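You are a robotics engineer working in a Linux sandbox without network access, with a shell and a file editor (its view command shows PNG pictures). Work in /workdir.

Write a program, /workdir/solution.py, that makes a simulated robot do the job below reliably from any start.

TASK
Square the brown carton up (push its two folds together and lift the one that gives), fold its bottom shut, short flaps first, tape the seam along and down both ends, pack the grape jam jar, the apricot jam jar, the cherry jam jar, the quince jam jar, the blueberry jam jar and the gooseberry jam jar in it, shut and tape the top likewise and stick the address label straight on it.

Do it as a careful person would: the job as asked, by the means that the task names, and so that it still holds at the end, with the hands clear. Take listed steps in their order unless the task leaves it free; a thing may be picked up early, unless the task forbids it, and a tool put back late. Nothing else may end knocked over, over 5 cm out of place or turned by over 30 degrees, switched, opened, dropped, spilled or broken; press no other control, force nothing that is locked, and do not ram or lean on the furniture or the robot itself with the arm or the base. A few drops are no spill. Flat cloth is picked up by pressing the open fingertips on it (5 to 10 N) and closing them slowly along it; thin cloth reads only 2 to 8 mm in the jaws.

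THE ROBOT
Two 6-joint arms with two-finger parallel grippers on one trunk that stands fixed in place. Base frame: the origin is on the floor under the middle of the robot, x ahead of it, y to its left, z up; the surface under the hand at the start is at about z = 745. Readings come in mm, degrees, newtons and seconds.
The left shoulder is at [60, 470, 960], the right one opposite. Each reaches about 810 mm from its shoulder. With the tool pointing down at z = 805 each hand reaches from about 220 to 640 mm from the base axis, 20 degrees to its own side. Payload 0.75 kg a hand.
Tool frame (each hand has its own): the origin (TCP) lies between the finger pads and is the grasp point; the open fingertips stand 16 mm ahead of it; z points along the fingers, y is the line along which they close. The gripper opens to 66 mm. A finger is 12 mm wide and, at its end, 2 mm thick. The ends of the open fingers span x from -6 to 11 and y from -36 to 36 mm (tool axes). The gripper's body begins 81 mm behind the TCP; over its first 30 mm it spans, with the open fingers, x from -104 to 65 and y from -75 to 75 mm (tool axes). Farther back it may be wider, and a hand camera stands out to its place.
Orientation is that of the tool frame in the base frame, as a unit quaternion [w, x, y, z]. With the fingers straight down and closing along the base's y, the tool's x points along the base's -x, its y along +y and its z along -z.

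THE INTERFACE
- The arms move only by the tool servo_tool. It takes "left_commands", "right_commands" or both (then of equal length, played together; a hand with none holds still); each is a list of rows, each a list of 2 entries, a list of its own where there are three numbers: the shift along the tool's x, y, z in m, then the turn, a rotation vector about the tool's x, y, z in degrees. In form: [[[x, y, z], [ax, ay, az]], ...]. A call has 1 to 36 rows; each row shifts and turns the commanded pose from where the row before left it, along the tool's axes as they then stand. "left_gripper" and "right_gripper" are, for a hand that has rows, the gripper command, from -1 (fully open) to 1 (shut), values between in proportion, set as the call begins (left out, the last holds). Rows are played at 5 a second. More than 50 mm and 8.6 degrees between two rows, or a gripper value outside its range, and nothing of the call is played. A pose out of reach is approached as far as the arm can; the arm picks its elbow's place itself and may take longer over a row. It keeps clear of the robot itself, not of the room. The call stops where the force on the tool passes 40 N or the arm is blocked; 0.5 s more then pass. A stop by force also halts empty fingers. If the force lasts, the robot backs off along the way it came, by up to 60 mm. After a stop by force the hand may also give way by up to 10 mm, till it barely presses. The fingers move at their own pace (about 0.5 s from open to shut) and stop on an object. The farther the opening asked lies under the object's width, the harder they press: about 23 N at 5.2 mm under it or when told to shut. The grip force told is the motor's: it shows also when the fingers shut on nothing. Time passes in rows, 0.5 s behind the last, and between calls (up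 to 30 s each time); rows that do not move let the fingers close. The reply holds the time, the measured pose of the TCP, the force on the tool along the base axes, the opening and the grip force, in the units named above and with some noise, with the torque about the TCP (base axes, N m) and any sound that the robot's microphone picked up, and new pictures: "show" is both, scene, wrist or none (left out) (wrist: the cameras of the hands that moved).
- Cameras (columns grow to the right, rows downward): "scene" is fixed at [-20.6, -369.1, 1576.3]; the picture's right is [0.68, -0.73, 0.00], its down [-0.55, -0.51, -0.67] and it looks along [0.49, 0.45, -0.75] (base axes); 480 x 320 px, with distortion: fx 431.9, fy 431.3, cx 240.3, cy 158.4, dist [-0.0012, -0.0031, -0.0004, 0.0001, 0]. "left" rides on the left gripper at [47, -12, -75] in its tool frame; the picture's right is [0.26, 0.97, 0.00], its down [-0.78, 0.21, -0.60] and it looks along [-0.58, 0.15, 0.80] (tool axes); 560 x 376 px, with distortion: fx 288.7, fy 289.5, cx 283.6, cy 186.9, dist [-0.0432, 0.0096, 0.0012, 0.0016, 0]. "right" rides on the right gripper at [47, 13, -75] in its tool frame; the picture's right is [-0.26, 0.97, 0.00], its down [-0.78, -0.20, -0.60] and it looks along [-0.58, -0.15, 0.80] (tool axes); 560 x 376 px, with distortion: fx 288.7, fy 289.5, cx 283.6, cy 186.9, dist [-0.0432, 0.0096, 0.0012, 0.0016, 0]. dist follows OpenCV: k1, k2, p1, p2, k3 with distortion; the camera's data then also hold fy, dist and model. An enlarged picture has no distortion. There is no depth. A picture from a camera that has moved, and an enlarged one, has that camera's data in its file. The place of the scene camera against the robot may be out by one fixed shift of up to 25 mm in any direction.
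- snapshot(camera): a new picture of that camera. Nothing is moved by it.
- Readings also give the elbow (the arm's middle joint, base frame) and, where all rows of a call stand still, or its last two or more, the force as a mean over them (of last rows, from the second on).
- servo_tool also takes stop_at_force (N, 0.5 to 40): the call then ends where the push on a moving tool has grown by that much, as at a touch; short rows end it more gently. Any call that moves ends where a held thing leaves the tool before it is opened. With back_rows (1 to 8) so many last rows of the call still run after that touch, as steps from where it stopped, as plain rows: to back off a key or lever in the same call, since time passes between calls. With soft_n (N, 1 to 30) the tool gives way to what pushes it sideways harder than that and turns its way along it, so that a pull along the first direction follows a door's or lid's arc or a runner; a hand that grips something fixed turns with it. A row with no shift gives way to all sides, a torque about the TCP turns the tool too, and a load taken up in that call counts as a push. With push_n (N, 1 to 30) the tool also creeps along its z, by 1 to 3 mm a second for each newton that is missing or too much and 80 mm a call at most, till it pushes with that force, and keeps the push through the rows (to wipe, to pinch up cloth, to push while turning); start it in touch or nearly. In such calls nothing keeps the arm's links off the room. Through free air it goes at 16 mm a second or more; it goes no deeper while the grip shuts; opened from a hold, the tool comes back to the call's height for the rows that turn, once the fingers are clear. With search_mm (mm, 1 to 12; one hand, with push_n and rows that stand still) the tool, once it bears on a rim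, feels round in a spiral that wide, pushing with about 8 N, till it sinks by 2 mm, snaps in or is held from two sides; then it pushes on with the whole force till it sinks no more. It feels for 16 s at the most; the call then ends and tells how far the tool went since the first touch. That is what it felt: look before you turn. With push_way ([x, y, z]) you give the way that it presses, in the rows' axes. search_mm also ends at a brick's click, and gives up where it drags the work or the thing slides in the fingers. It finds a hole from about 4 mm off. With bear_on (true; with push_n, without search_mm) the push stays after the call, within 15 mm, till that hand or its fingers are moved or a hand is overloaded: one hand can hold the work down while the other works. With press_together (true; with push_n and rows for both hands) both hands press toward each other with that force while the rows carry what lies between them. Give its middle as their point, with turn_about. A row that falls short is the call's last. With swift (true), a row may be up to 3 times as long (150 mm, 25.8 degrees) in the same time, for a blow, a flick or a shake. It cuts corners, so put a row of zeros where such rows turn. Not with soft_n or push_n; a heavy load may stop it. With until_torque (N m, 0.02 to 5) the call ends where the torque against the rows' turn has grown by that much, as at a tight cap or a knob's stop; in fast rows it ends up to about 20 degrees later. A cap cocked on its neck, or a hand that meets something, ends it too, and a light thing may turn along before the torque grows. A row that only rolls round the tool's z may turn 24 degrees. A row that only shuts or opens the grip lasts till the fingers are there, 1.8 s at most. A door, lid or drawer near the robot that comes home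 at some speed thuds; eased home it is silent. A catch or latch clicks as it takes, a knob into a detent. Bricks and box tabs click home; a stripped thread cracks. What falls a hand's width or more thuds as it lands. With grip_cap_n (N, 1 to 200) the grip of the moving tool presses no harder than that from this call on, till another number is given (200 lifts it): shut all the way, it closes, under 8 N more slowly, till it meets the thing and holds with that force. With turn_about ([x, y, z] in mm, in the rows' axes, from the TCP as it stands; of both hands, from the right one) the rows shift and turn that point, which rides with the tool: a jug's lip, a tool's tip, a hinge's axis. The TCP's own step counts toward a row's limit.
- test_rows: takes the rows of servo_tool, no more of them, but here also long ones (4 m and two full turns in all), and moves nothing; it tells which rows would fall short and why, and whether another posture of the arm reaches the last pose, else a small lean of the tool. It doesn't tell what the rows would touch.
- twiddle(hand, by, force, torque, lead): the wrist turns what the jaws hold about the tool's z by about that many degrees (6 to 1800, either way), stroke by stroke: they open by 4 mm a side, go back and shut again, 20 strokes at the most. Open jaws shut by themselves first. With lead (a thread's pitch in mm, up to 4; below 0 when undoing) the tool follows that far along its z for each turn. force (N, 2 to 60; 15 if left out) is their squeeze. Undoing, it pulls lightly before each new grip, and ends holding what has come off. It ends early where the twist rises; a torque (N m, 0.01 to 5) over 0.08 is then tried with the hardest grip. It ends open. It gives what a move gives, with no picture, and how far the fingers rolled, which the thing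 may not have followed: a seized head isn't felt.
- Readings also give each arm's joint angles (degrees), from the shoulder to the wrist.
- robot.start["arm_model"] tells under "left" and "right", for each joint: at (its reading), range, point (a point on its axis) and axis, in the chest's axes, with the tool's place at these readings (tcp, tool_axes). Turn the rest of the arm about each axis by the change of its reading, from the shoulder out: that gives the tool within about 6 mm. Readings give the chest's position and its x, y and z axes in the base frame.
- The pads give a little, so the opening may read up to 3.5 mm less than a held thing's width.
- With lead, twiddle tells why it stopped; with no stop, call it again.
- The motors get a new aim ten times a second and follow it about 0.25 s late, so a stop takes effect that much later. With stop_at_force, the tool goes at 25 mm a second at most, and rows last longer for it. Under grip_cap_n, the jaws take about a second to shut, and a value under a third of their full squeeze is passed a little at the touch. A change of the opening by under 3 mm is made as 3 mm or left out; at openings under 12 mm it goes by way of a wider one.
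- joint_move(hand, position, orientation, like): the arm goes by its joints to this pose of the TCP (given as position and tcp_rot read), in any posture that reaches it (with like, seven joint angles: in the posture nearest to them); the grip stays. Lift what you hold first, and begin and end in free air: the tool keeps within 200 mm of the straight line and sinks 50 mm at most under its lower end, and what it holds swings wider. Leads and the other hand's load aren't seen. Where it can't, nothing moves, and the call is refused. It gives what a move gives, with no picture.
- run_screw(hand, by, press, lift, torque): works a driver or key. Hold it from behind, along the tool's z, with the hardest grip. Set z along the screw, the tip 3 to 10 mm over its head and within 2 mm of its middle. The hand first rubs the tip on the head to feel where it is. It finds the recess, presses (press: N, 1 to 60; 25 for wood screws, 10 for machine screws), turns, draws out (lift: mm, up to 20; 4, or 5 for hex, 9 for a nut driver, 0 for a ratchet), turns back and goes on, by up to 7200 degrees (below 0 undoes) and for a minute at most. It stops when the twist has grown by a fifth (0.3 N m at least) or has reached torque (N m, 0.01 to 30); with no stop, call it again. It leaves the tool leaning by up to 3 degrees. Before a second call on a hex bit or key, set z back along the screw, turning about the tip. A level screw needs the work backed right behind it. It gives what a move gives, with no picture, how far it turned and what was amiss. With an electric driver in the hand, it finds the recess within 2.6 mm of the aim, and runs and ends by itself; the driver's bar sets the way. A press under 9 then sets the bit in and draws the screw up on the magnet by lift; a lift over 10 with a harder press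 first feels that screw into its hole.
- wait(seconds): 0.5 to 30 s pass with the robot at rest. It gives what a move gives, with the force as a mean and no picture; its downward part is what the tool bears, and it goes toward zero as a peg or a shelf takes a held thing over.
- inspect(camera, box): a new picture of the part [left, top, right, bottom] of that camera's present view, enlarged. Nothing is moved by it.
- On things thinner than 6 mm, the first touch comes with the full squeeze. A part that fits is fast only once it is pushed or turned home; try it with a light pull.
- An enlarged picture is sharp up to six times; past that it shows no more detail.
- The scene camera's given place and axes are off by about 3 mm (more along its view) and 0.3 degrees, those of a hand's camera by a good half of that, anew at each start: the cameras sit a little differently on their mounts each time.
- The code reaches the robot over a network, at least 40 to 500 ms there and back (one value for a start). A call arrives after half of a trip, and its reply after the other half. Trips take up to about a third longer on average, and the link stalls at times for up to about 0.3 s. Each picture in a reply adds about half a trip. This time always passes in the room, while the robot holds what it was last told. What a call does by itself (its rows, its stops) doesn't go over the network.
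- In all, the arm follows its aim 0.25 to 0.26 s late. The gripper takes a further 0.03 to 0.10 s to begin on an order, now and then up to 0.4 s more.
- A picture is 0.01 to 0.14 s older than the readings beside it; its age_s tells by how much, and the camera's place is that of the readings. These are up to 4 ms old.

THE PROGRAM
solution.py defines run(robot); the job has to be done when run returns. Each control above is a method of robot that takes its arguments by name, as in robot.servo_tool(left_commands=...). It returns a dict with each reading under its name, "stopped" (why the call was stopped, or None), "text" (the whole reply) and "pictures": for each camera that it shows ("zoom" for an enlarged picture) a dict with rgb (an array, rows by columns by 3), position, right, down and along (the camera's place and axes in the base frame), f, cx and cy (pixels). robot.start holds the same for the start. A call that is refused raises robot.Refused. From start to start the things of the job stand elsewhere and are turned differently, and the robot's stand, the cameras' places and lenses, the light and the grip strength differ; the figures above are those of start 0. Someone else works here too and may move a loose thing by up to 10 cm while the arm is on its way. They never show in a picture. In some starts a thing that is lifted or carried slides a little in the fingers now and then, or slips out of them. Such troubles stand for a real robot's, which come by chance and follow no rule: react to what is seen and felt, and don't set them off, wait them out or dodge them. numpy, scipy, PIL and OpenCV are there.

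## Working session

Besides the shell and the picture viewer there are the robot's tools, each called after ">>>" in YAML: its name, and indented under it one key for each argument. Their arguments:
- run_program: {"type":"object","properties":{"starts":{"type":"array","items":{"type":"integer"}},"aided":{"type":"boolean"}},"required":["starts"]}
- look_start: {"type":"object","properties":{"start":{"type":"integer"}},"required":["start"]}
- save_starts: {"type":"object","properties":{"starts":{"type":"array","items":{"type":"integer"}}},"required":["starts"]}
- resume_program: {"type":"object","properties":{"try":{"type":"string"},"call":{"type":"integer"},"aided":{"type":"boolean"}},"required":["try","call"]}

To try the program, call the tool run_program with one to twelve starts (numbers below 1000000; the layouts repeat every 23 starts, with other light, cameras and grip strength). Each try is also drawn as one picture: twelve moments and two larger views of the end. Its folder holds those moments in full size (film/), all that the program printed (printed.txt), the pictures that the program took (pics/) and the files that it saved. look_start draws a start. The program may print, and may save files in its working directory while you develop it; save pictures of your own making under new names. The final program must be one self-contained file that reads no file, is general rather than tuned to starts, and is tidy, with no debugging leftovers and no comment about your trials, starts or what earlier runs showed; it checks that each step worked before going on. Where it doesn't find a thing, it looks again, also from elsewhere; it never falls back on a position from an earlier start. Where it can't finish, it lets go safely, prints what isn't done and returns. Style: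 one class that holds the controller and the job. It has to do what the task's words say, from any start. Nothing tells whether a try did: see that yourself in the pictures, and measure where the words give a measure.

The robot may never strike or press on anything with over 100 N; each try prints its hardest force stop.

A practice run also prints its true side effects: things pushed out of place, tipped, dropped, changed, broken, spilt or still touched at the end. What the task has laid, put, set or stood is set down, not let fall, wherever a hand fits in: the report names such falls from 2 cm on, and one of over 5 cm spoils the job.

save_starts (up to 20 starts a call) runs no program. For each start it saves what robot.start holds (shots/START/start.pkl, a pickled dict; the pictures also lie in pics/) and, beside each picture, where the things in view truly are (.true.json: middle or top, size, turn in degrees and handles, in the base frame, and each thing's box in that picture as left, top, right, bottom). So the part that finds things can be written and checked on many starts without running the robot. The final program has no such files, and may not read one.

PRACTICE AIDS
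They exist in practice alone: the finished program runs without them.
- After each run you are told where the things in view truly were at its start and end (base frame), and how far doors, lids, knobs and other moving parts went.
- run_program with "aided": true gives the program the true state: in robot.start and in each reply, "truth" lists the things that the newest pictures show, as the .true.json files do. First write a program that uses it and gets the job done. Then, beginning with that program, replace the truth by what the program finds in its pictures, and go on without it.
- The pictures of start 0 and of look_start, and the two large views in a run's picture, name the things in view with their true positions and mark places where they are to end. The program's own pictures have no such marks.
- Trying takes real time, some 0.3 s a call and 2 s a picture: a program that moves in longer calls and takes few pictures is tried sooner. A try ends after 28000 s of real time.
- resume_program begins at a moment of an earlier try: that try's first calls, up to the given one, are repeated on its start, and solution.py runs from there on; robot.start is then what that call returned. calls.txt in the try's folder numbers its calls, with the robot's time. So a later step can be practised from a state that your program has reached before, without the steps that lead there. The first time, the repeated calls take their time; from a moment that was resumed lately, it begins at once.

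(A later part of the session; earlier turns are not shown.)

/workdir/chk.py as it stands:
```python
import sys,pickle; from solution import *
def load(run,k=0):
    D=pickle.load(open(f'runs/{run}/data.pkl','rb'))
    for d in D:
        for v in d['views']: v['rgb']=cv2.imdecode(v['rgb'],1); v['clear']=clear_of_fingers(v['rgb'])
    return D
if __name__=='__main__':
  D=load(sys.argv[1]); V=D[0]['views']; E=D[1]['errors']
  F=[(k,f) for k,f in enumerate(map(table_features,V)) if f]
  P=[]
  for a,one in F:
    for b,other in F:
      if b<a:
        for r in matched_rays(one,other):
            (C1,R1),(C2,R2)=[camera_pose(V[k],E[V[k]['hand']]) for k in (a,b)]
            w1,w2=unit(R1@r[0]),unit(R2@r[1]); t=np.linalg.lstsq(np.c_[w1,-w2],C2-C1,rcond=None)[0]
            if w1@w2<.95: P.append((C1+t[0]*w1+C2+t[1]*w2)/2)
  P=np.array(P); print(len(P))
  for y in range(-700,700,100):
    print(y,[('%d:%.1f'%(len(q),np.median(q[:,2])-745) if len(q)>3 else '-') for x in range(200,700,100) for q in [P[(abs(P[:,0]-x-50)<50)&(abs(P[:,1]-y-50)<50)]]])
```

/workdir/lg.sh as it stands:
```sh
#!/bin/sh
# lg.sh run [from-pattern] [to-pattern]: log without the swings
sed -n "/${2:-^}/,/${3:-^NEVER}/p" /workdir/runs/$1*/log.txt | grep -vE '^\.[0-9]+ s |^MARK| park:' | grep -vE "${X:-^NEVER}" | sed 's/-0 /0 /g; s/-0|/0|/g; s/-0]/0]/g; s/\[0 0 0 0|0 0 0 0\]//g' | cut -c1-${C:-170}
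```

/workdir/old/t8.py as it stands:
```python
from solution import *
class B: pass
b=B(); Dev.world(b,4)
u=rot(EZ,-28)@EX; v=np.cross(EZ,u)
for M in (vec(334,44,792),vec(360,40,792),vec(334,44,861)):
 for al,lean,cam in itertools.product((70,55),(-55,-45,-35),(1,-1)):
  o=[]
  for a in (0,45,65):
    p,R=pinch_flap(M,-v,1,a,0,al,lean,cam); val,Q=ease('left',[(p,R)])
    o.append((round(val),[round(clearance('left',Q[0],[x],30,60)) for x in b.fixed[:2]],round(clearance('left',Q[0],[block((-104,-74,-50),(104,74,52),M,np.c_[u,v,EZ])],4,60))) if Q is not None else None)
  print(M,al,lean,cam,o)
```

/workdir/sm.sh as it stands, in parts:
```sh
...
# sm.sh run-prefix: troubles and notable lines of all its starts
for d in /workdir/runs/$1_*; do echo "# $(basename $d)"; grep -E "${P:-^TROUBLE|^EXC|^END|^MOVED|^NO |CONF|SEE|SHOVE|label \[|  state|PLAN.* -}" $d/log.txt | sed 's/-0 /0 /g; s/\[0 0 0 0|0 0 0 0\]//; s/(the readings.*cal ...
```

```bash
cd /workdir && free -m; cat /sys/fs/cgroup/memory.max /sys/fs/cgroup/memory.peak /sys/fs/cgroup/memory.events 2>/dev/null; for s in 21 28 1 2 8 14; do echo $s $(stat -c %y runs/119_start$s/log.txt | cut -c12-19) $(grep -c calibrated runs/119_start$s/log.txt) $(wc -l < runs/119_start$s/log.txt); done; cat t8.py | head -40; cat vt.py
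```

```text
               total        used        free      shared  buff/cache   available
Mem:            3984         307        3759          13          83        3677
Swap:              0           0           0
21 03:13:33 2 40
28 03:13:52 1 37
1 03:13:37 2 44
2 03:13:03 2 47
8 03:13:48 1 37
14 03:13:58 1 37
from vt import *
class P(Packer):
    def __init__(s): s.places={}; s.things={}; s.sup={}
    def note_sight(s,n,x,sup): s.sup[n]=borne_out(sup)
def test(V,T,tag):
    p=P(); p.sight_all(V); o=[]
    for n in JARS+('tape gun','label'):
        t=T.get({'tape gun':'red tape gun','label':'address label'}.get(n,n)) or T[n+' jam jar']
        c=t['handles'][0] if n=='tape gun' else t['centre']
        o.append('%.0f/%.2f'%(np.linalg.norm(p.places[n][:2]-c[:2]),p.sup[n]))
    print(tag,*o,p.box[:3].round(),flush=True)
for run in ('117_start26','117_start9','117_start0','117_start21'):
    d=[d for d in load(run) if d['kind']=='survey'][0]; test(d['views'],d['true'],run)
for k in map(int,sys.argv[1:]): test(*surv(k),k)
"""vision test helpers"""
from chk import *; from mont import mont
import time
def prep(run):
    D=load(run); V=D[0]['views']; E=D[1]['errors']
    for v in V: v['C'],v['R']=camera_pose(v,E[v['hand']])
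    tint={h:table_tint([v for v in V if v['hand']==h]) for h in HANDS}
    for d in D:
        for v in d['views']: v['tint']=tint[v['hand']]; v['arm']=arm_blocks(*v['arms'][HANDS[v['hand']=='left']][:2])
    return D
def others(d):
    A=d['views'][0]['arms']; return [PLATFORM][:0]+[b for n,bl in d['things'].items() if n!='leaflet' for b in bl]+[b for h in HANDS for b in arm_blocks(*A[h][:2])[:4]+arm_blocks(*A[h][:2])[5:]]
def drawn(v,sheets,oth=(),base=None,sc=1):
    im=(v['rgb'][...,::-1] if base is None else base).copy(); im=cv2.resize(im,None,fx=sc,fy=sc,interpolation=cv2.INTER_CUBIC)
    i,e,a,o=seen_edges(v['C'],sheets,list(oth))
    for p,k in zip(project(v,e),o): cv2.circle(im,tuple(int(round((c+.5)*sc-.5)) for c in p),1,(255,0,0) if k else (0,255,0),-1)
    return im[::-1,::-1].copy()
def surv(k):
    V=pickle.load(open(f'surv/{k}.pkl','rb'))[0]; T=pickle.load(open(f'truth/{k}.pkl','rb'))
    tint={h:table_tint([v for v in V if v['hand']==h]) for h in HANDS}
    for v in V: v['tint']=tint[v['hand']]; v['arm']=[]
    return V,T
```

```bash
cd /workdir && for s in 29 10 13 4 7 19; do echo "# $s"; grep -E "^TROUBLE|^EXC|^END|^MOVED|^NO |CONF|SEE|SHOVE|label \[|  state|PLAN.* -|SWERVE|seat|tape " runs/119_start$s/log.txt | sed 's/-0 /0 /g; s/\[0 0 0 0|0 0 0 0\]//; s/(the readings.*call/call/; s/; the commanded.*call/ call/; s/stopped in row//' | cut -c1-150 | head -34; done
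```

```text
# 29
.see sight_all tape gun 305 -341 -1 0.78/220 err -2 -2 -1
TROUBLE wrapped:2395/find_things:2365/find_things:1292/sight_all:1274 not to be seen: apricot call 42
.see sight_all tape gun 304 -340 0 0.77/209 err -3 -1 -0
.see sight_all tape gun 306 -341 0 0.85/212 err -1 -2 0
SWERVE 0 12
.see find tape gun 307 -341 0 0.88/50 err 0 -2 -0
.see take_gun tape gun 307 -342 0 0.77/49 err 0 -3 -0
SWERVE 0 7
  seat [46.9 -4.8 33.4] 0.20 true [50.  1. 20.] 54.5
SWERVE 0 12
NO RIP
NO RIP
NO RIP
TROUBLE run_tape:1895/roll:1875/move:994/play:970 the right hand can't reach its place call 362
  state 285 -87 y-64.7 r0 k90.0 [52 90 52 87|1 3 0 -1] z119 p-0
  seat [47.1 -4.9 -4. ] 0.23 true [47. -1. 18.] 35.5
TROUBLE put_gun:1858/go:1158/swing:1060/check:959 stopped (right hand): the arm was blocked call 371
  state 285 -87 y-64.7 r0 k90.0 [52 90 52 87|1 3 0 -1] z119 p-0
  seat [ 46.6  -5.4 -17.5] 0.19 true [ 52. -14.  22.] 22.2
TROUBLE put_gun:1858/go:1158/swing:1060/check:959 stopped (right hand): the held thing left the tool call 379
  state 266 -215 y-85.7 r0 k88.7 [90 88 52 88|1 3 -1 -1] z119 p-0
SHOVE [ 68.  227.5   0.   50.5] (1, -20) 35
SHOVE [36.4 37.9  0.  13.2] (1, 0) 4
MOVED red tape gun [344.0, 74.0, 772.0] [353.0, 127.0, 772.0] 40.0 -9.0 call 443
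SWERVE -3 1
  SEE find tape gun 366 -256 33 0.14/23 err 102 -414 42
  SEE find tape gun 385 -233 22 0.19/70 err 121 -391 31
  SEE find tape gun 311 -181 0 0.33/51 err 47 -339 9
  SEE find tape gun 319 -127 -32 0.30/65 err 55 -285 -23
  SEE find tape gun 320 -125 -33 0.27/92 err 56 -283 -24
TROUBLE take_gun:1820/find:1306 the tape gun isn't to be seen call 472
  state 351 -24 y-34.7 r0 k90.7 [90 90 90 90|0 2 3 1] z119 p-0
  SEE find tape gun 373 -131 -31 0.24/50 err 109 -289 -22
  SEE find tape gun 388 -258 23 0.26/94 err 124 -416 32
# 10
.see sight_all tape gun 264 -391 -4 0.78/164 err 8 3 1
.see sight_all tape gun 263 -391 -4 0.80/167 err 7 3 1
TROUBLE wrapped:2395/set_up:1622/open_up:1502 the carton stays flat call 93
  state 320 66 y-2.8 r89 k19.5 [0 -2 1 -2|0 0 0 1] z28 p-0
  CONF 328 71 y-3.7 r90 k22.7 [1 -1 8 3|-1 1 4 1] 0.70/124 err 8 4 -1 1 3 0 2 4 2
TROUBLE open_up:1496/move:994/play:990/check:959  9 (left hand): the force on the tool passed its limit at 40 N call 126
  state 299 79 y-1.0 r90 k41.2 [0 -3 6 2|-1 1 4 0] z70 p9
  CONF 370 53 y1.9 r90 k10.8  0.83/43 err 5 7 0 1 1 2 2 -3 -0
TROUBLE wrapped:2395/set_up:1626/carry:1536/find_carton:1327 the carton isn't to be seen call 214
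  state 318 -300 y93.1 r-27 k54.9 [0 -1 1 -0|0 0 0 0] z233 p-6
TROUBLE recover:2203/find_carton:1327 the carton isn't to be seen call 230
  state 319 -305 y94.7 r-27 k54.9 [0 -1 1 -0|0 0 0 0] z233 p-9
TROUBLE recover:2203/find_carton:1327 the carton isn't to be seen call 246
  state 319 -310 y95.9 r-27 k54.9 [0 -1 0 -0|0 0 0 0] z233 p-11
END t564 calls 253 real 1113 cpu 139
# 13
.see sight_all tape gun 309 -554 -5 0.69/161 err 7 -2 1
.see sight_all tape gun 309 -555 -5 0.80/162 err 7 -3 1
  CONF 460 -104 y-6.5 r90 k9.2  0.61/60 err 8 -3 0 0 7 0 0 0 0
  CONF 373 -62 y-3.8 r90 k2.1  0.85/93 err 8 -5 1 0 0 0 0 0 0
  CONF 375 -66 y-3.1 r90 k1.1  0.82/43 err 7 -1 1 0 -1 0 0 0 0
  CONF 345 -70 y-7.9 r90 k35.5 [-2 -4 -1 3|-2 -2 5 -2] 0.77/240 err 8 -2 0 -1 -1 -3 -2 -3 1
  CONF 380 -14 y75.4 r0 k41.8 [-1 -2 -3 1|0 0 7 0] 0.83/213 err 7 -2 0 0 0 0 -1 -1 -1
TROUBLE square_up:1569/move_both:1007/play:990/check:959  12 (left hand): the force on the tool passed its limit at 41 N call 120
  state 420 -19 y80.8 r-6 k26.1 [0 -1 -2 1|1 0 7 -1] z121 p-0
  CONF 448 -24 y83.4 r0 k23.2 [1 -1 -2 -1|5 1 6 -1] 0.74/244 err 7 -1 0 0 0 1 0 1 -2
TROUBLE square_up:1572/move_both:1007/play:990/check:959  5 (left hand): the held thing left the tool call 152
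  state 456 -32 y92.1 r-2 k12.1 [1 -1 0 -0|5 1 6 -2] z119 p-0
  CONF 325 -40 y-92.2 r90 k9.9  0.78/116 err 8 -1 -1 0 0 0 0 0 0
  CONF 382 -62 y-43.6 r90 k8.9  0.77/74 err 6 0 -1 0 0 0 0 -1 1
TROUBLE slide:1463/move_both:1007/play:990/check:959  12 (right hand): the force on the tool passed its limit at 41 N call 196
  state 354 -42 y-25.6 r90 k8.2 [0 0 1 -1|5 0 1 -4] z14 p-0
  CONF 369 -48 y-25.8 r90 k15.2  0.80/36 err 14 -6 0 0 7 0 0 -1 1
TROUBLE lay_out:1398/slide:1456/confirm:1349/check_place:1341 the carton isn't where it was call 211
  state 354 -41 y-25.6 r90 k8.5 [0 0 1 -1|5 0 1 -4] z14 p-0
  CONF 369 -48 y-25.8 r90 k15.1  0.81/37 err 15 -6 0 0 7 0 0 -1 1
TROUBLE slide:1463/move_both:1007/play:990/check:959  5 (right hand): the force on the tool passed its limit at 40 N call 229
  state 345 -45 y-17.9 r90 k7.8 [0 0 0 -1|5 0 1 -4] z13 p-0
END t449 calls 236 real 875 cpu 90
# 4
.see sight_all tape gun 260 -427 -8 0.81/184 err -8 -2 -1
.see sight_all tape gun 260 -425 -8 0.81/185 err -8 0 -1
SWERVE 0 15
  SEE find tape gun 260 -425 -7 0.87/50 err -8 0 -0
  SEE take_gun tape gun 259 -426 -7 0.78/62 err -9 -1 -0
SWERVE 0 3
  seat [46.6 -6.8 35.9] 0.40 true [49. -2. -4.] 36.1
SWERVE 1 9
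  seat [47.  -6.7 34.3] 0.37 true [48. -3. -4.] 36.5
  seat [46.7 -5.5 35.8] 0.42 true [38. -3. -4.] 36.7
  tape 1.0 [np.float64(1.0), np.float64(1.0)]
MOVED apricot [503.0, 463.0, 783.0] [493.0, 403.0, 783.0] 104.0 104.0 call 408
  SEE pack apricot 504 457 813 0.17/24 err 11 54 1
TROUBLE wrapped:2395/pack:2080/confirm_thing:1355/check_place:1341 the apricot isn't where it was call 408
  state 336 17 y-35.6 r0 k88.8 [1 -26 -8 -21|91 89 90 90] z50 p-0
  SEE find apricot 478 411 813 0.40/24 err -15 8 2
SWERVE 0 5
  SEE find tape gun 261 -424 -8 0.87/50 err -8 1 -1
  SEE take_gun tape gun 260 -425 -8 0.78/61 err -9 0 -1
SWERVE 0 8
  seat [46.7 -5.5 36.8] 0.40 true [49. -1. -3.] 37.6
SWERVE 0 6
  seat [47.2 -5.3 35.8] 0.40 true [48. -3. -3.] 37.0
  seat [46.6 -6.3 35.1] 0.40 true [38. -3. -4.] 36.0
  tape 1.0 [np.float64(1.0), np.float64(1.0)]
  label [  0. -25.] -18 0.13 true [208. -87.  25.] yaw 40 tilt 0 [819.0, 821.0]
  label [-12. -30.] -1 0.94 true [-11. -26.  50.] yaw 0 tilt 0 [845.0, 846.0]
END t1688 calls 745 real 2803 cpu 111
# 7
.see sight_all tape gun 329 -427 5 0.77/179 err 4 1 1
.see sight_all tape gun 328 -427 4 0.81/181 err 3 1 0
  CONF 349 51 y5.4 r90 k39.9 [0 18 0 2|-1 0 2 2] 0.60/288 err 1 -1 0 0 0 0 18 -1 2
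SWERVE -3 3
.see find tape gun 329 -427 4 0.86/50 err 4 1 0
.see take_gun tape gun 328 -428 4 0.67/64 err 3 0 -0
SWERVE -3 3
  seat [47.1 -7.8 35.6] 0.29 true [51. -1. -9.] 35.9
SWERVE -3 3
  seat [47.2 -7.9 40.6] 0.28 true [ 49.   2. -10.] 38.1
  seat [47.1 -8.3 38.3] 0.34 true [49.  3. -8.] 38.8
  tape 1.0 [np.float64(1.0), np.float64(1.0)]
SHOVE [ 4.4  0.9  0.  -4.8] (1, -20) 41
MOVED quince [514.0, 346.0, 783.0] [439.0, 365.0, 783.0] -105.0 -105.0 call 491
  SEE pack quince 515 344 812 0.08/24 err 76 -21 0
TROUBLE wrapped:2395/pack:2080/confirm_thing:1355/check_place:1341 the quince isn't where it was call 491
  state 342 15 y-35.7 r0 k87.5 [1 -25 -8 -20|91 90 90 90] z50 p-0
TROUBLE pack:2089/move:994/play:990/check:959  5 (left hand): the held thing left the tool call 513
  state 342 15 y-35.7 r0 k87.5 [1 -25 -8 -20|91 90 90 90] z50 p-0
  SEE find quince 439 367 811 0.50/24 err 3 -2 -1
SWERVE -1 2
.see find tape gun 331 -430 6 0.85/50 err 3 1 0
.see take_gun tape gun 331 -431 6 0.70/56 err 3 0 0
SWERVE 0 4
  seat [47.1 -6.2 35. ] 0.34 true [52. -1. -8.] 34.7
SWERVE 0 3
  seat [47.1 -6.2 33.9] 0.27 true [51. -3. -7.] 35.9
  seat [47.1 -6.8 35.1] 0.29 true [50.  1. -3.] 38.7
  tape 1.0 [np.float64(1.0), np.float64(1.0)]
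  label [-53. -33.] -12 0.16 true [264. -62.  25.] yaw 3 tilt 0 [819.0, 821.0]
  label [-10. -28.] -3 0.94 true [-11. -27.  50.] yaw -3 tilt 0 [845.0, 845.0]
END t1693 calls 820 real 2842 cpu 121
# 19
.see sight_all tape gun 335 -401 0 0.79/205 err -2 1 0
.see sight_all tape gun 337 -401 0 0.86/209 err 0 1 0
  CONF 351 55 y3.1 r90 k38.5 [22 0 -3 -1|-1 0 2 0] 0.78/218 err -3 1 0 0 -1 22 0 -4 -1
SWERVE -1 1
.see find tape gun 337 -400 0 0.88/50 err 0 2 0
.see take_gun tape gun 336 -401 0 0.74/57 err -1 1 0
SWERVE -1 2
  seat [47.7 -5.7 35.8] 0.42 true [49. -1. -6.] 36.5
SWERVE -1 2
  seat [47.5 -4.9 36.3] 0.42 true [41. -1. -5.] 36.4
  seat [46.3 -5.9 35.9] 0.47 true [38. -0. -6.] 36.3
  tape 1.0 [np.float64(1.0), np.float64(1.0)]
SHOVE [18.7 -9.2  0.  -4.3] (1, -20) 35
TROUBLE pack:2089/move:994/play:990/check:959  5 (left hand): the held thing left the tool call 470
  state 338 9 y-35.8 r0 k87.4 [1 -26 -8 -20|90 89 90 90] z50 p-0
TROUBLE pack:2088/move:994/play:990/check:959  6 (left hand): the held thing left the tool call 513
MOVED quince [480.0, 410.0, 783.0] [473.0, 415.0, 783.0] 111.0 109.0 call 514
  state 341 7 y-36.1 r0 k87.2 [1 -26 -8 -20|90 89 90 90] z50 p-0
MOVED quince [473.0, 415.0, 783.0] [551.0, 352.0, 783.0] 109.0 120.0 call 528
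  SEE pack quince 471 417 811 0.06/24 err -80 65 -0
TROUBLE wrapped:2395/pack:2080/confirm_thing:1355/check_place:1341 the quince isn't where it was call 528
  state 341 7 y-36.1 r0 k87.2 [1 -26 -8 -20|90 89 90 90] z50 p-0
  CONF 342 13 y-35.5 r0 k87.7 [3 21 -4 22|90 89 90 89] 0.81/137 err 2 6 0 0 0 2 0 5 -1
SWERVE -1 1
.see find tape gun 342 -399 1 0.88/50 err -1 2 0
.see take_gun tape gun 342 -400 1 0.76/55 err -1 1 0
SWERVE 0 2
  seat [46.8 -4.4 36.8] 0.45 true [48. -0. -4.] 36.8
SWERVE 0 6
  seat [47.1 -4.1 36.3] 0.36 true [47. -1. -5.] 36.4
  seat [47.1 -5.5 36.1] 0.49 true [45. -0. -6.] 36.2
  tape 1.0 [np.float64(1.0), np.float64(1.0)]
  label [-56. -27.] -13 0.17 true [ 261. -112.   25.] yaw 36 tilt 0 [819.0, 821.0]
  label [ -8. -25.] -1 0.94 true [ -6. -24.  50.] yaw -1 tilt 0 [845.0, 845.0]
```

```bash
cd /workdir && grep calibrated runs/119_start13/log.txt | cut -c1-300; X='^\.see|^calib' C=190 ./lg.sh 119_start13 '== 1' 'call 152'
```

```text
calibrated 1650 1.29 [[1.07, 0.3, 0.17, -2.8, -2.96, 0.96, -2.28, 0.48, 2.28, 0.09, -0.1, -0.0, 0.28, 0.14], [1.07, 0.07, 0.05, -3.42, -2.09, -1.84, -0.16, 1.14, 3.45, -0.03, 0.21, -0.02, -0.14, 0.25]]
calibrated 1650 0.71 [[1.22, -0.39, 0.31, -2.66, -3.01, 0.93, -2.89, 0.62, 3.05, 0.05, -0.01, -0.0, 0.05, 0.35], [1.08, 0.01, -0.02, -3.39, -1.93, -1.95, 0.28, 0.7, 1.43, -0.02, 0.17, -0.01, -0.23, 0.04]]
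== 1 squaring the carton up
GOAL [367.4 -59.8  -5. ] 13
WAY 72 7 [([373.0, -62.0, -7.0], (90, 32, 32))]
  CONF 460 -104 y-6.5 r90 k9.2  0.61/60 err 8 -3 0 0 7 0 0 0 0
.51 p slide:1461 |l [442 38 761] e[-0.7 0.8 -0.2] F[-1 0 -2] w66 |r [410 -239 763] e[1.6 -1 1.3] F[2 0 -1] w66
.52 p slide:1462 |l [443 27 764] e[1.7 0.7 2.1] F[3 4 0] w66 |r [409 -232 762] e[-0.1 -4.5 0.4] F[-6 -10 1] w66
.53 p slide:1463 |l [352 74 764] e[5.7 3.8 2.4] F[3 7 0] w66 |r [323 -185 762] e[-1 -1.3 0.6] F[1 -6 1] w66
.54 p slide:1464 |l [346 80 761] e[-1.1 -0.6 0.1] F[3 -6 -1] w66 |r [322 -192 762] e[-1.2 1.8 0.6] F[1 1 -1] w66
.55 p slide:1465 |l [346 88 811] e[-1.8 1.1 -0.5] F[-3 4 -1] w66 |r [321 -202 813] e[-1.4 -0.3 1.6] F[1 1 -1] w66
  BOX 371 -60 y-4.9 r90 k2.9  0.84/237 err 6 -3 0 0 1 0 0 0 0
  CONF 373 -62 y-3.8 r90 k2.1  0.85/93 err 8 -5 1 0 0 0 0 0 0
.66 p open_up:1478 |l [308 97 766] e[0.2 0.4 -1.5] F[0 0 -3] w0
.67 p open_up:1479 |l [309 96 759] e[1.2 -1 6.6] F[-5 8 9] w0
table -0.4
.68 p open_up:1482 |l [307 83 766] e[0.1 0.5 0.9] F[-2 0 0] w0
.69 p settle:1024 |l [306 84 765] e[-0.5 1 0.6] F[-1 1 -1] w0
.70 p settle:1024 |l [307 83 766] e[0.6 0 1.2] F[1 -1 -3] w0
.71 p settle:1024 |l [306 83 765] e[-0.2 0.4 0.8] F[-1 1 -2] w0
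.72 p open_up:1484 |l [308 62 763] e[3.2 -2.4 4.6] F[2 -1 1] w0
landed 3.6
.73 p open_up:1486 |l [307 63 762] e[2.7 -1.4 1.3] F[4 -5 2] w0
  CONF 375 -66 y-3.1 r90 k1.1  0.82/43 err 7 -1 1 0 -1 0 0 0 0
.76 p open_up:1488 |r [529 -40 771] e[0.6 0.8 2.2] F[-3 0 0] w66
.77 p open_up:1489 |r [517 -37 770] e[-1.1 2.8 1.6] F[4 -1 0] w66
.78 p open_up:1490 |r [513 -39 794] e[-1.9 0.6 -3.8] F[6 1 -5] w66
.state 364 -66 y-4.4 r90 k11.6  z18 p-0
.80 p open_up:1492 |l [303 56 762] e[-0.8 -0.3 1.1] F[-3 6 6] w0
.81 p open_up:1493 |l [304 56 762] e[-0.6 -0.7 1.3] F[-7 4 17] w0 |r [511 -38 795] e[-3.8 1.9 -2.4] F[2 -5 -2] w66
.82 p open_up:1494 |r [500 -35 830] e[-1.3 4.7 4 ] F[6 -4 0] w66
.state 357 -70 y-3.3 r88 k25.8 [0 0 0 0|1 0 0 0] z35 p-0
.84 p open_up:1496 |r [386 -33 908] e[4.9 0.3 10 ] F[6 -7 5] w66
.state 292 -67 y-8.1 r86 k81.0 [0 0 3 0|4 -2 26 1] z76 p-0
.86 p open_up:1498 |r [519 -40 850] e[1.4 -0.2 1.4] F[3 2 0] w66
.87 p open_up:1499 |l [307 101 790] e[-1.1 -0.5 0.7] F[-2 0 -2] w0
  BOX 345 -71 y-8.0 r90 k36.3 [-3 2 -2 2|-3 -2 4 -2] 0.68/322 err 8 -3 -1 -1 0 -3 4 -3 0
STAND [365.  -15.   75.1] 27
  CONF 345 -70 y-7.9 r90 k35.5 [-2 -4 -1 3|-2 -2 5 -2] 0.77/240 err 8 -2 0 -1 -1 -3 -2 -3 1
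.100 p carry:1527 |r [325 -146 844] e[0.4 0 -0.3] F[0 0 -1] w66
.101 p pinch:1518 |r [325 -146 845] e[0.9 0.7 0.7] F[0 0 0] w3
.102 p carry:1530 |r [322 -14 960] e[-0.3 -0.2 0.4] F[3 4 0] w2
.103 p carry:1531 |r [309 -8 949] e[0.7 2.1 3.8] F[-2 -5 -2] w2
.state 364 -9 y75.1 r174 k137.9 [-3 2 -2 2|-2 -1 -1 2] z123 p-0
.105 p carry:1534 |r [309 -9 949] e[0.5 1.6 3.7] F[-1 1 1] w30
.106 p carry:1535 |r [295 -27 1022] e[1.8 1 0.9] F[2 4 0] w30
  BOX 380 -15 y75.2 r0 k42.0 [0 -1 -2 2|1 0 7 0] 0.90/408 err 6 -3 0 0 0 1 0 0 0
  CONF 380 -14 y75.4 r0 k41.8 [-1 -2 -3 1|0 0 7 0] 0.83/213 err 7 -2 0 0 0 0 -1 -1 -1
.118 p square_up:1567 |l [374 145 889] e[-0.1 1.8 0.2] F[-3 1 0] w60 |r [383 -173 889] e[-2.5 0.1 0.8] F[-2 0 -1] w60
.119 p square_up:1568 |l [374 142 889] e[0.2 1.2 0.8] F[2 -2 -1] w26 |r [385 -172 890] e[-0.6 -1.7 1.2] F[-4 -2 0] w26
.120 p square_up:1569 |l [417 127 887] e[45.9 71.1 -1.6] F[2 -2 -1] w23 |r [431 -163 881] e[45.4 -76.1 -8.1] F[10 2 -4] w23 STOP stopped in row 12 (left hand): the force on the tool passed i
TROUBLE square_up:1569/move_both:1007/play:990/check:959 stopped in row 12 (left hand): the force on the tool passed its limit at 41 N (the readings are from after the stop); the commanded p
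  state 420 -19 y80.8 r-6 k26.1 [0 -1 -2 1|1 0 7 -1] z121 p-0
.122 p let_go:2194 |l [416 127 890] e[-0.4 0 3.5] F[0 -1 -6] w48
.123 p let_go:2198 |l [402 164 944] e[3.1 1.9 9 ] F[2 0 0] w48
.124 p let_go:2194 |r [429 -160 890] e[-2.2 2.9 9.3] F[4 2 -6] w49
.125 p let_go:2198 |r [436 -195 942] e[-3.9 4.7 12.3] F[1 0 0] w49
  BOX 448 -27 y83.0 r0 k23.3 [1 1 -3 1|5 1 6 -1] 0.83/730 err 7 -3 0 0 0 2 2 0 -0
  CONF 448 -24 y83.4 r0 k23.2 [1 -1 -2 -1|5 1 6 -1] 0.74/244 err 7 -1 0 0 0 1 0 1 -2
.147 p square_up:1567 |l [442 119 889] e[-0.1 0.9 0.4] F[-1 0 0] w60 |r [453 -171 890] e[-0.3 -0.4 1.7] F[-2 0 -1] w60
.148 p square_up:1568 |l [443 116 890] e[0.5 1.2 1.2] F[0 1 -1] w26 |r [453 -168 891] e[0.3 0 2.5] F[-2 0 0] w26
.149 p square_up:1569 |l [460 70 888] e[23.2 26.5 -0.4] F[-6 21 4] w29 |r [501 -152 889] e[44.9 -54 0.5] F[10 -18 0] w27
.state 473 -39 y100.6 r-1 k2.1 [0 -1 -1 0|5 1 6 -1] z119 p0
.152 p square_up:1572 |l [447 77 888] e[10.3 -72.4 -0.7] F[2 0 1] w27 |r [475 -144 889] e[17.2 58.4 0.6] F[-2 -2 0] w27 STOP stopped in row 5 (left hand): the held thing left the tool; the c
TROUBLE square_up:1572/move_both:1007/play:990/check:959 stopped in row 5 (left hand): the held thing left the tool; the commanded pose is now the measured one call 152
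```

View /workdir/runs/119_start13/film.png

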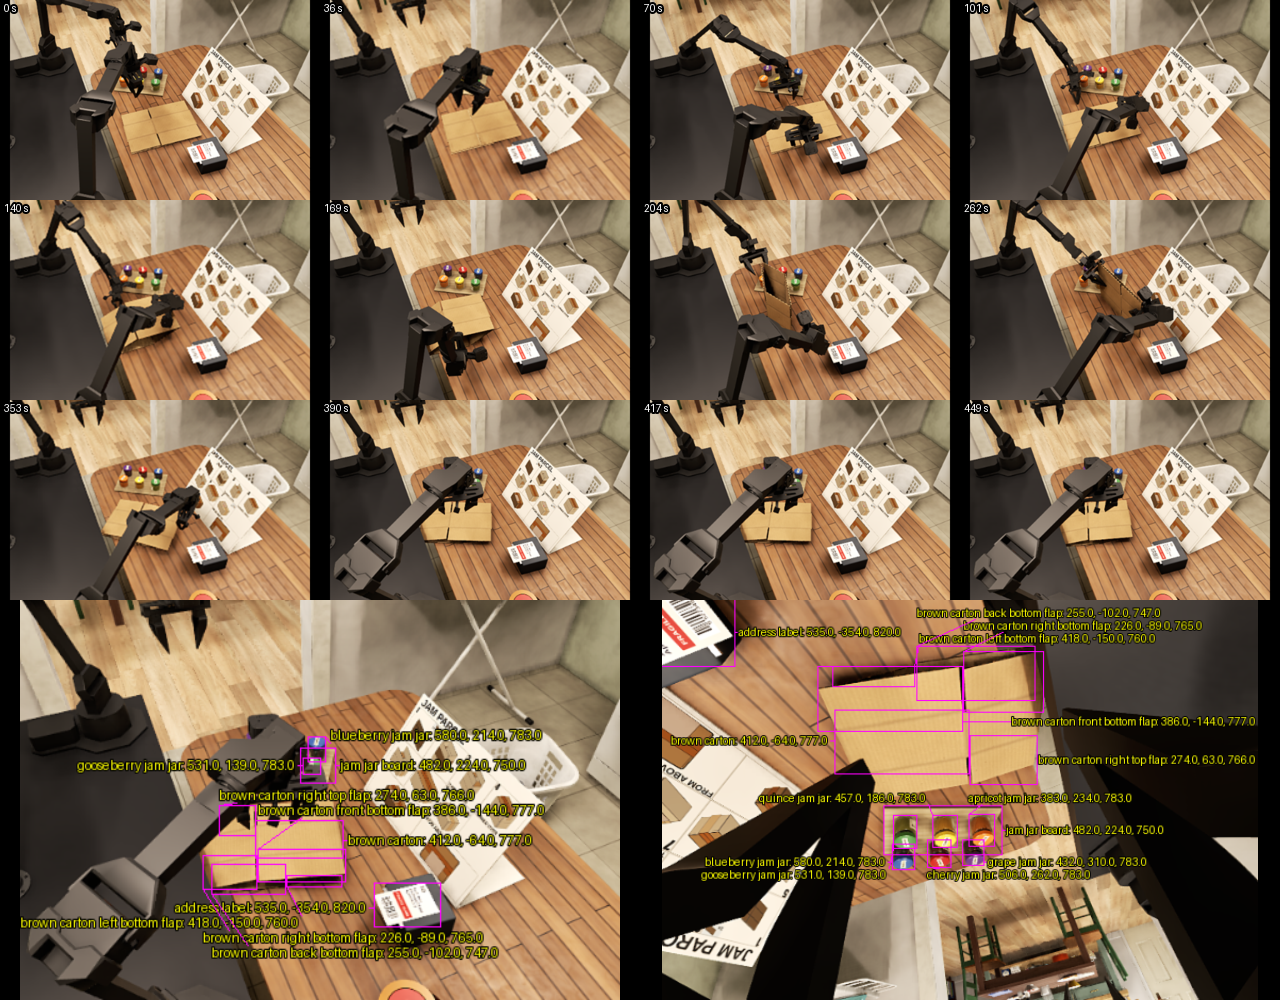

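```bash
cd /workdir && for s in 119_start4 119_start7 119_start19 119_start29 119_start10 118_start0 117_start9 117_start26; do echo "# $s"; grep -A1 -B1 -E 'p square_up' runs/$s/log.txt | grep -vE '^\.[0-9]+ s |^--' | sed 's/-0 /0 /g; s/p square_up//' | cut -c1-150 | head -8; done
```

```text
# 119_start4
.conf 370 56 y80.0 r0 k50.5 [-1 1 -3 -0|1 1 0 -1] 0.85/189
.117 :1567 |l [343 207 888] e[-0.6 -0.5 -0.5] F[-2 0 -3] w60 |r [397 -103 888] e[0.4 1.6 0 ] F[6 2 -2] w60
.118 :1568 |l [343 205 889] e[-0.4 0.1 0.2] F[0 0 -2] w26 |r [396 -102 889] e[0.7 -0.5 0.8] F[2 1 0] w26
.119 :1569 |l [355 127 889] e[4.1 6.1 0.6] F[1 5 3] w25 |r [395 -26 888] e[6.7 -9 -0.7] F[-2 -5 1] w25
.state 378 55 y48.5 r0 k135.0 [0 0 -3 -1|1 2 0 -1] z119 p-0
.122 :1572 |l [337 225 887] e[-1.8 -0.8 -1 ] F[-1 -1 -1] w24 |r [399 -122 887] e[-1.7 0.1 -1 ] F[-1 -1 -2] w25
# 119_start7
.conf 372 50 y75.2 r0 k51.5 [-1 1 2 -2|1 2 2 0] 0.85/201
.115 :1567 |l [355 207 890] e[-0.8 0.8 1.9] F[-4 1 2] w60 |r [386 -109 889] e[-1.1 0 1.1] F[-2 0 -1] w60
.116 :1568 |l [355 203 889] e[-1.3 0.5 0.2] F[-2 0 0] w26 |r [386 -106 890] e[-0.7 -0.6 2 ] F[-5 -2 0] w26
.117 :1569 |l [364 126 887] e[6.3 7.4 -1.1] F[2 4 1] w27 |r [390 -30 890] e[5.5 -7.9 1.2] F[-6 -10 1] w27
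.state 378 48 y44.2 r-1 k135.0 [0 0 0 -1|1 2 2 -1] z120 p-1
.120 :1572 |l [352 225 888] e[-1.2 0.3 -0.6] F[0 0 -2] w27 |r [390 -127 888] e[0.1 0.3 -0.4] F[0 1 -1] w27
# 119_start19
.conf 378 41 y69.0 r0 k53.0 [-1 0 -3 -1|1 1 0 1] 0.87/189
.131 :1567 |l [378 194 889] e[1.4 -0.1 0.3] F[2 -1 -1] w60 |r [378 -122 888] e[-0.6 -0.3 -0.2] F[-2 -1 -1] w60
.132 :1568 |l [377 191 888] e[0.7 0.2 -0.1] F[0 0 -3] w26 |r [378 -119 888] e[-0.3 -0.4 -0.8] F[2 1 -2] w26
.133 :1569 |l [381 118 887] e[11.5 11.2 -1.3] F[3 5 -1] w27 |r [390 -43 886] e[5.1 -8.4 -2.2] F[-5 -7 1] w27
.state 389 36 y38.0 r0 k135.0 [0 0 -1 -1|1 1 1 -1] z119 p-0
.136 :1572 |l [376 214 889] e[0.3 0.9 0.9] F[1 0 0] w26 |r [379 -141 888] e[-0.7 -0.2 -0.3] F[0 0 -2] w26
# 119_start29
.conf 379 44 y74.4 r0 k51.2 [-1 2 1 -2|1 2 2 -0] 0.86/196
.165 :1567 |l [365 200 888] e[-0.7 0.5 -0.1] F[-2 0 -3] w60 |r [390 -117 889] e[-0.6 -0.8 0.5] F[-5 -3 -1] w60
.166 :1568 |l [366 196 889] e[0.4 -0.6 0.6] F[1 0 -1] w26 |r [391 -115 888] e[0.8 -1.2 -0.5] F[0 -1 -2] w26
.167 :1569 |l [371 119 886] e[5.3 7.4 -3 ] F[1 3 -3] w27 |r [396 -36 889] e[5.7 -7.4 0.7] F[-9 -8 1] w26
.state 383 45 y43.7 r0 k135.0 [0 0 -1 -1|1 2 1 0] z119 p-0
.170 :1572 |l [363 218 888] e[0.4 0.7 -0.4] F[2 -1 -3] w26 |r [392 -134 888] e[-1.1 0.8 -0.2] F[3 2 -3] w26
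# 119_start10
# 118_start0
.conf 380 -17 y74.1 r0 k51.6 [-2 -1 -3 -0|0 1 1 1] 0.79/223
.168 :1538 |l [381 140 889] e[0.9 1.2 0.4] F[-3 3 -1] w26 |r [380 -173 888] e[-0.2 -1.4 -0.1] F[-4 -1 -1] w26
.169 :1539 |l [372 58 884] e[-1.5 4 -4.5] F[-4 7 -1] w26 |r [399 -97 891] e[12.8 -9.4 2.4] F[0 -5 1] w26
.state 497 -33 y128.6 r0 k54.2 [0 -1 0 1|-1 0 1 1] z119 p-0
.172 :1542 |l [378 159 889] e[-0.8 -1.3 0.1] F[3 -2 -1] w26 |r [381 -194 890] e[-0.2 -0.3 1.3] F[2 0 -1] w26
.conf 503 -35 y74.2 r0 k53.2 [0 0 -1 1|2 1 2 1] 0.81/238
.208 :1538 |l [505 125 888] e[1.6 4.2 0.1] F[-7 3 0] w26 |r [506 -192 889] e[2.5 -4.3 0.3] F[2 -2 -1] w26
.209 :1539 |l [509 48 888] e[13.9 16.7 -0.5] F[-4 11 1] w26 |r [535 -131 889] e[24.9 -31.6 0.9] F[1 -8 0] w26
# 117_start9
.conf 352 53 y70.3 r0 k48.9 [1 0 -7 0|2 2 0 0] 0.84/209
.148 :1526 |l [354 207 887] e[1.1 0.6 -0.9] F[2 -1 -3] w26 |r [351 -105 889] e[-0.9 -0.8 0.4] F[-2 0 0] w26
.149 :1527 |l [354 132 888] e[8.4 9.7 -0.9] F[2 5 -1] w28 |r [362 -28 886] e[3.6 -7.5 -2.1] F[-6 -10 1] w26
.state 361 53 y37.7 r0 k135.1 [0 0 -6 -1|2 2 1 -1] z119 p-0
.152 :1530 |l [350 226 888] e[-1.4 -2.2 -0.8] F[1 0 -2] w27 |r [352 -125 887] e[-1.3 1 -1.2] F[-2 -2 -2] w26
# 117_start26
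.conf 384 31 y75.6 r0 k48.1 [0 -2 -2 -1|-1 1 3 1] 0.80/238
.100 :1526 |l [385 184 889] e[1.1 1.6 0.7] F[-2 1 -1] w25 |r [385 -132 888] e[1.9 -3.1 -0.9] F[-1 -2 0] w26
.101 :1527 |l [389 112 888] e[12.6 14.5 -0.2] F[-2 11 2] w25 |r [411 -65 888] e[21.9 -20.1 -0.2] F[3 -11 2] w26
.state 400 21 y58.9 r0 k135.0 [1 -1 -2 0|-1 -1 4 -1] z119 p0
.104 :1530 |l [382 203 889] e[-0.7 -0.4 0.6] F[1 1 0] w26 |r [384 -150 889] e[0.1 0.6 1 ] F[3 2 -2] w26
```

```bash
cd /workdir && X='^\.see|^calib' C=170 ./lg.sh 119_start10 '== 1' 'call 214'; cat chk.py | head -30
```

```text
== 1 squaring the carton up
GOAL [367.4  49.8   5. ] 10
WAY 116 7 [([368.0, 56.0, 3.0], (90, 100, 100))]
.conf 454 26 y-5.2 r90 k2.2  0.80/75
.51 p slide:1461 |l [363 169 763] e[-1.3 1.1 1 ] F[-6 4 2] w66 |r [341 -103 762] e[-0.1 -0.6 0.8] F[-2 -2 0] w66
.52 p slide:1462 |l [360 156 763] e[-3 -1.5 1 ] F[-3 7 1] w66 |r [340 -90 764] e[-1.8 1.4 2.6] F[-1 -5 2] w66
.53 p slide:1463 |l [261 169 764] e[-0.4 -2.5 1.3] F[0 1 0] w66 |r [275 -77 763] e[-0.1 0.9 1.9] F[-1 -9 0] w66
.54 p slide:1464 |l [261 182 762] e[-0.3 0.5 0.2] F[1 -1 -2] w66 |r [276 -86 761] e[-0.4 1.7 -0.1] F[2 4 -1] w66
.55 p slide:1465 |l [260 188 813] e[-0.3 -0.1 0.9] F[0 1 0] w66 |r [278 -93 810] e[1.1 0.9 -1.3] F[2 3 -2] w66
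  BOX 370 57 y3.6 r90 k4.1  0.79/229 err 1 4 1 0 2 0 0 0 0
.conf 374 55 y2.5 r90 k1.6  0.89/80
.67 p open_up:1478 |r [299 -100 769] e[-0.1 -0.1 1.4] F[-4 -4 0] w0
.68 p open_up:1479 |r [299 -100 758] e[-0.6 0.5 5.8] F[-6 -7 8] w0
table -1.2
.69 p open_up:1482 |r [298 -88 764] e[0.1 -1.6 0.3] F[-1 -2 -1] w0
.70 p settle:1024 |r [299 -87 764] e[0.2 -0.4 -0.1] F[-2 -2 -1] w0
.71 p open_up:1484 |r [300 -68 761] e[2.8 0.7 4.2] F[-2 -4 3] w0
landed 3.2
.72 p open_up:1486 |r [300 -68 762] e[2.8 0.7 1.4] F[2 2 4] w0
.conf 376 63 y1.2 r90 k2.7  0.84/38
.75 p open_up:1488 |l [530 33 770] e[1.4 1.1 1.4] F[0 1 -1] w66
.76 p open_up:1489 |l [517 31 768] e[-1.9 -1.1 -0.7] F[3 0 -2] w66
.77 p open_up:1490 |l [514 31 794] e[-1.8 -1.2 -3.2] F[5 0 -4] w66
.state 368 59 y1.8 r90 k12.8  z19 p-0
.79 p open_up:1492 |r [298 -62 761] e[1.4 -1.5 1 ] F[-2 -7 7] w0
.80 p open_up:1493 |l [513 31 794] e[-2.8 -1.3 -3.6] F[2 7 -2] w66 |r [298 -61 761] e[1.3 -1.1 0.9] F[-7 -5 16] w0
.81 p open_up:1494 |l [501 29 829] e[-0.6 -3.1 3.1] F[15 -2 1] w66
.state 361 61 y1.7 r92 k27.3 [2 0 0 0|0 0 0 0] z37 p-0
.83 p open_up:1496 |l [407 36 914] e[26.9 6.2 15.7] F[19 1 2] w66
.state 294 70 y1.6 r90 k52.1 [1 -10 20 1|0 0 0 0] z78 p8
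.85 p open_up:1498 |l [520 33 848] e[1.7 0.9 -0.8] F[-4 2 -1] w66
.86 p open_up:1499 |r [298 -105 787] e[-1.3 0.4 -2.1] F[3 3 -3] w0
  BOX 324 69 y-2.5 r90 k19.9 [0 -2 1 -2|-1 1 3 0] 0.73/281 err 4 3 0 1 0 0 0 0 0
TROUBLE wrapped:2395/set_up:1622/open_up:1502 the carton stays flat call 93
  state 320 66 y-2.8 r89 k19.5 [0 -2 1 -2|0 0 0 1] z28 p-0
.95 p let_go:2194 |l [288 295 1132] e[0.6 -1.2 0.2] F[3 -3 2] w66
.96 p let_go:2198 |l [290 308 1198] e[-0.9 0.3 -1.5] F[-3 2 -6] w66
.97 p let_go:2194 |r [288 -295 1127] e[-0.2 0.8 -4.6] F[0 -1 0] w66
.98 p let_go:2198 |r [290 -307 1199] e[-0.1 1.4 -0.7] F[0 1 1] w66
  BOX 324 69 y-2.6 r90 k19.9 [1 -2 1 -2|-1 1 4 0] 0.73/281 err 4 2 0 1 0 0 0 0 0
GOAL [367.4  59.8   5. ] 12
  CONF 328 71 y-3.7 r90 k22.7 [1 -1 8 3|-1 1 4 1] 0.70/124 err 8 4 -1 1 3 0 2 4 2
.109 p open_up:1478 |r [247 -81 766] e[1.4 -1.1 0.4] F[-3 -3 0] w0
.110 p open_up:1479 |r [247 -80 756] e[1.6 -0.4 5.7] F[-1 -8 9] w0
table -1.3
.111 p open_up:1482 |r [248 -66 762] e[1.3 -0.1 0.1] F[2 1 -2] w0
.112 p settle:1024 |r [246 -65 763] e[-0.3 1 0.7] F[2 2 -2] w0
.113 p settle:1024 |r [246 -66 762] e[-0.8 0.1 0 ] F[1 1 -2] w0
.114 p open_up:1484 |r [249 -48 760] e[2.2 0.1 4.9] F[1 -2 2] w0
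landed 3.9
.115 p open_up:1486 |r [249 -48 760] e[2.2 -0.1 1.6] F[1 2 4] w0
.conf 326 71 y-2.8 r90 k19.8 [1 4 4 -1|-1 1 4 0] 0.85/33
.118 p open_up:1488 |l [477 30 772] e[1.3 -0.3 3.5] F[-2 1 2] w66
.119 p open_up:1489 |l [467 29 771] e[1 -1.6 2.5] F[6 -1 0] w66
.120 p open_up:1490 |l [462 30 797] e[-1.6 -0.5 -0.1] F[5 0 -1] w66
.state 320 69 y-2.7 r90 k16.9 [-1 -2 3 0|-1 1 4 0] z24 p0
.122 p open_up:1492 |r [248 -41 760] e[0.2 -1.3 1.3] F[-3 -8 7] w0
.123 p open_up:1493 |l [461 30 798] e[-2.6 -1 0.8] F[2 7 0] w66 |r [248 -41 760] e[0.3 -1.4 1.2] F[-6 -3 16] w0
.124 p open_up:1494 |l [447 30 829] e[-2 -1.6 3.4] F[1 8 2] w66
.state 313 74 y-3.3 r90 k31.3 [0 -1 4 1|-1 1 4 0] z40 p-0
.126 p open_up:1496 |l [420 41 893] e[91.5 4.1 -4.9] F[-1 3 0] w66 STOP stopped in row 9 (left hand): the force on the tool passed its limit at 40 N (the readings are fro
TROUBLE open_up:1496/move:994/play:990/check:959 stopped in row 9 (left hand): the force on the tool passed its limit at 40 N (the readings are from after the stop); the 
  state 299 79 y-1.0 r90 k41.2 [0 -3 6 2|-1 1 4 0] z70 p9
.128 p let_go:2194 |l [421 43 893] e[1 1.2 0.2] F[-1 3 -6] w66
.129 p let_go:2198 |l [413 70 955] e[-6.2 -4.8 6.3] F[-3 1 -2] w66
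.130 p let_go:2194 |r [256 -35 777] e[3.5 4.3 7.5] F[2 0 -1] w20
.131 p let_go:2198 |r [268 -65 825] e[0.8 3 -1 ] F[4 6 -7] w24
  BOX 373 23 y13.3 r90 k10.6  0.83/490 err 2 4 1 1 2 0 0 -4 -0
GOAL [367.4  49.8   5. ] 10
WAY 68 3 [([373.0, 51.0, 5.0], (90, 66, 100))]
.conf 372 23 y13.5 r90 k10.0  0.81/78
.149 p slide:1461 |l [279 139 763] e[0.9 1.7 1.1] F[-4 6 2] w66 |r [307 -137 763] e[-0.6 -2 1.3] F[-3 -5 2] w66
.150 p slide:1462 |l [280 129 762] e[-0.2 2.3 -0.5] F[-2 7 0] w66 |r [303 -128 761] e[-1.8 -4.1 -0.5] F[1 -7 -2] w66
.151 p slide:1463 |l [294 168 762] e[2.7 2.6 0 ] F[3 3 -1] w66 |r [281 -89 761] e[1.9 -2.9 -0.9] F[4 -3 -1] w66
.152 p slide:1464 |l [291 175 761] e[0.4 -0.8 -1 ] F[3 -5 -3] w66 |r [279 -96 761] e[-0.6 -0.4 -0.7] F[0 1 -2] w66
.153 p slide:1465 |l [290 183 813] e[0.5 0.5 0.5] F[0 -1 -1] w66 |r [279 -103 812] e[-1.6 0 0.4] F[0 2 -1] w66
  BOX 367 47 y3.3 r90 k10.6  0.76/271 err 3 4 1 0 1 0 0 0 0
.conf 369 47 y2.5 r90 k8.8  0.77/100
.164 p open_up:1478 |r [296 -113 765] e[-0.5 -1.1 -0.4] F[-2 -1 0] w0
.165 p open_up:1479 |r [298 -109 756] e[1.9 2.4 5.8] F[-2 -6 8] w0
table -1.2
.166 p open_up:1482 |r [297 -99 761] e[1.4 -1.5 -0.6] F[3 0 -2] w0
.167 p settle:1024 |r [295 -97 763] e[-0.6 0.8 1 ] F[0 0 -2] w0
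.168 p settle:1024 |r [296 -98 762] e[-0.1 -0.2 0.4] F[2 2 -2] w0
.169 p open_up:1484 |r [298 -79 760] e[3.2 0.7 4.5] F[0 0 4] w0
landed 3.5
.170 p open_up:1486 |r [297 -80 760] e[2.7 0.1 1.3] F[4 2 5] w0
  CONF 370 53 y1.9 r90 k10.8  0.83/43 err 5 7 0 1 1 2 2 -3 -0
.173 p open_up:1488 |l [523 44 771] e[0.8 -0.1 2.7] F[2 0 -1] w66
.174 p open_up:1489 |l [511 41 770] e[-2 -3.5 1.8] F[0 2 0] w66
.175 p open_up:1490 |l [505 41 796] e[-4.4 -3.4 -1.4] F[1 1 -1] w66
.state 362 46 y2.4 r90 k17.8 [0 -1 3 0|0 0 0 0] z25 p-0
.177 p open_up:1492 |r [296 -73 760] e[1.8 -1.7 1.2] F[0 -4 6] w0
.178 p open_up:1493 |l [504 39 797] e[-5.6 -4.6 -0.5] F[0 6 2] w66 |r [295 -73 760] e[1.4 -1.4 1 ] F[-4 0 17] w0
.179 p open_up:1494 |l [490 38 828] e[-5.7 -5.9 2 ] F[10 0 0] w66
.state 353 47 y2.1 r90 k32.2 [0 -1 3 0|0 0 0 0] z41 p-0
.181 p open_up:1496 |l [353 24 897] e[-22.9 -15.2 -1.8] F[8 -5 -1] w66
.state 282 42 y2.2 r92 k99.9 [2 -1 6 0|0 0 2 0] z74 p0
.183 p open_up:1498 |l [514 46 848] e[2.2 1.5 -0.4] F[2 -2 -2] w66
.184 p open_up:1499 |r [295 -118 787] e[-2.1 -1.3 -0.7] F[1 0 -3] w0
  BOX 350 45 y2.6 r90 k40.7 [-1 13 2 -2|-2 1 1 -1] 0.73/334 err 4 3 0 0 -1 0 0 -3 0
STAND [365.   20.   73.4] 23
.conf 349 44 y2.5 r90 k39.6 [-1 2 1 -3|-2 1 1 -1] 0.75/215
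.197 p carry:1527 |r [340 -34 849] e[-0.4 -1.2 -1.4] F[0 -1 -2] w66
.198 p pinch:1518 |r [341 -33 851] e[0.7 -0.2 1 ] F[0 0 0] w3
.199 p carry:1530 |r [310 26 967] e[-7.4 5.6 7.7] F[0 5 5] w3
.200 p carry:1531 |r [298 29 958] e[-5.4 5 12.5] F[-2 1 7] w3
.state 377 14 y70.5 r157 k126.9 [2 13 2 -2|9 -3 0 0] z149 p-8
.202 p carry:1534 |r [298 29 958] e[-5.5 4.7 12.6] F[-1 -3 -1] w30
.203 p carry:1535 |r [285 8 1021] e[-2.7 0.2 -0.4] F[-2 -1 -1] w30
  BOX 355 38 y179.5 r90 k91.8 [4 1 106 2|0 2 1 1] 0.29/759
TROUBLE wrapped:2395/set_up:1626/carry:1536/find_carton:1327 the carton isn't to be seen call 214
import sys,pickle; from solution import *
def load(run,k=0):
    D=pickle.load(open(f'runs/{run}/data.pkl','rb'))
    for d in D:
        for v in d['views']: v['rgb']=cv2.imdecode(v['rgb'],1); v['clear']=clear_of_fingers(v['rgb'])
    return D
if __name__=='__main__':
  D=load(sys.argv[1]); V=D[0]['views']; E=D[1]['errors']
  F=[(k,f) for k,f in enumerate(map(table_features,V)) if f]
  P=[]
  for a,one in F:
    for b,other in F:
      if b<a:
        for r in matched_rays(one,other):
            (C1,R1),(C2,R2)=[camera_pose(V[k],E[V[k]['hand']]) for k in (a,b)]
            w1,w2=unit(R1@r[0]),unit(R2@r[1]); t=np.linalg.lstsq(np.c_[w1,-w2],C2-C1,rcond=None)[0]
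            if w1@w2<.95: P.append((C1+t[0]*w1+C2+t[1]*w2)/2)
  P=np.array(P); print(len(P))
  for y in range(-700,700,100):
    print(y,[('%d:%.1f'%(len(q),np.median(q[:,2])-745) if len(q)>3 else '-') for x in range(200,700,100) for q in [P[(abs(P[:,0]-x-50)<50)&(abs(P[:,1]-y-50)<50)]]])
```

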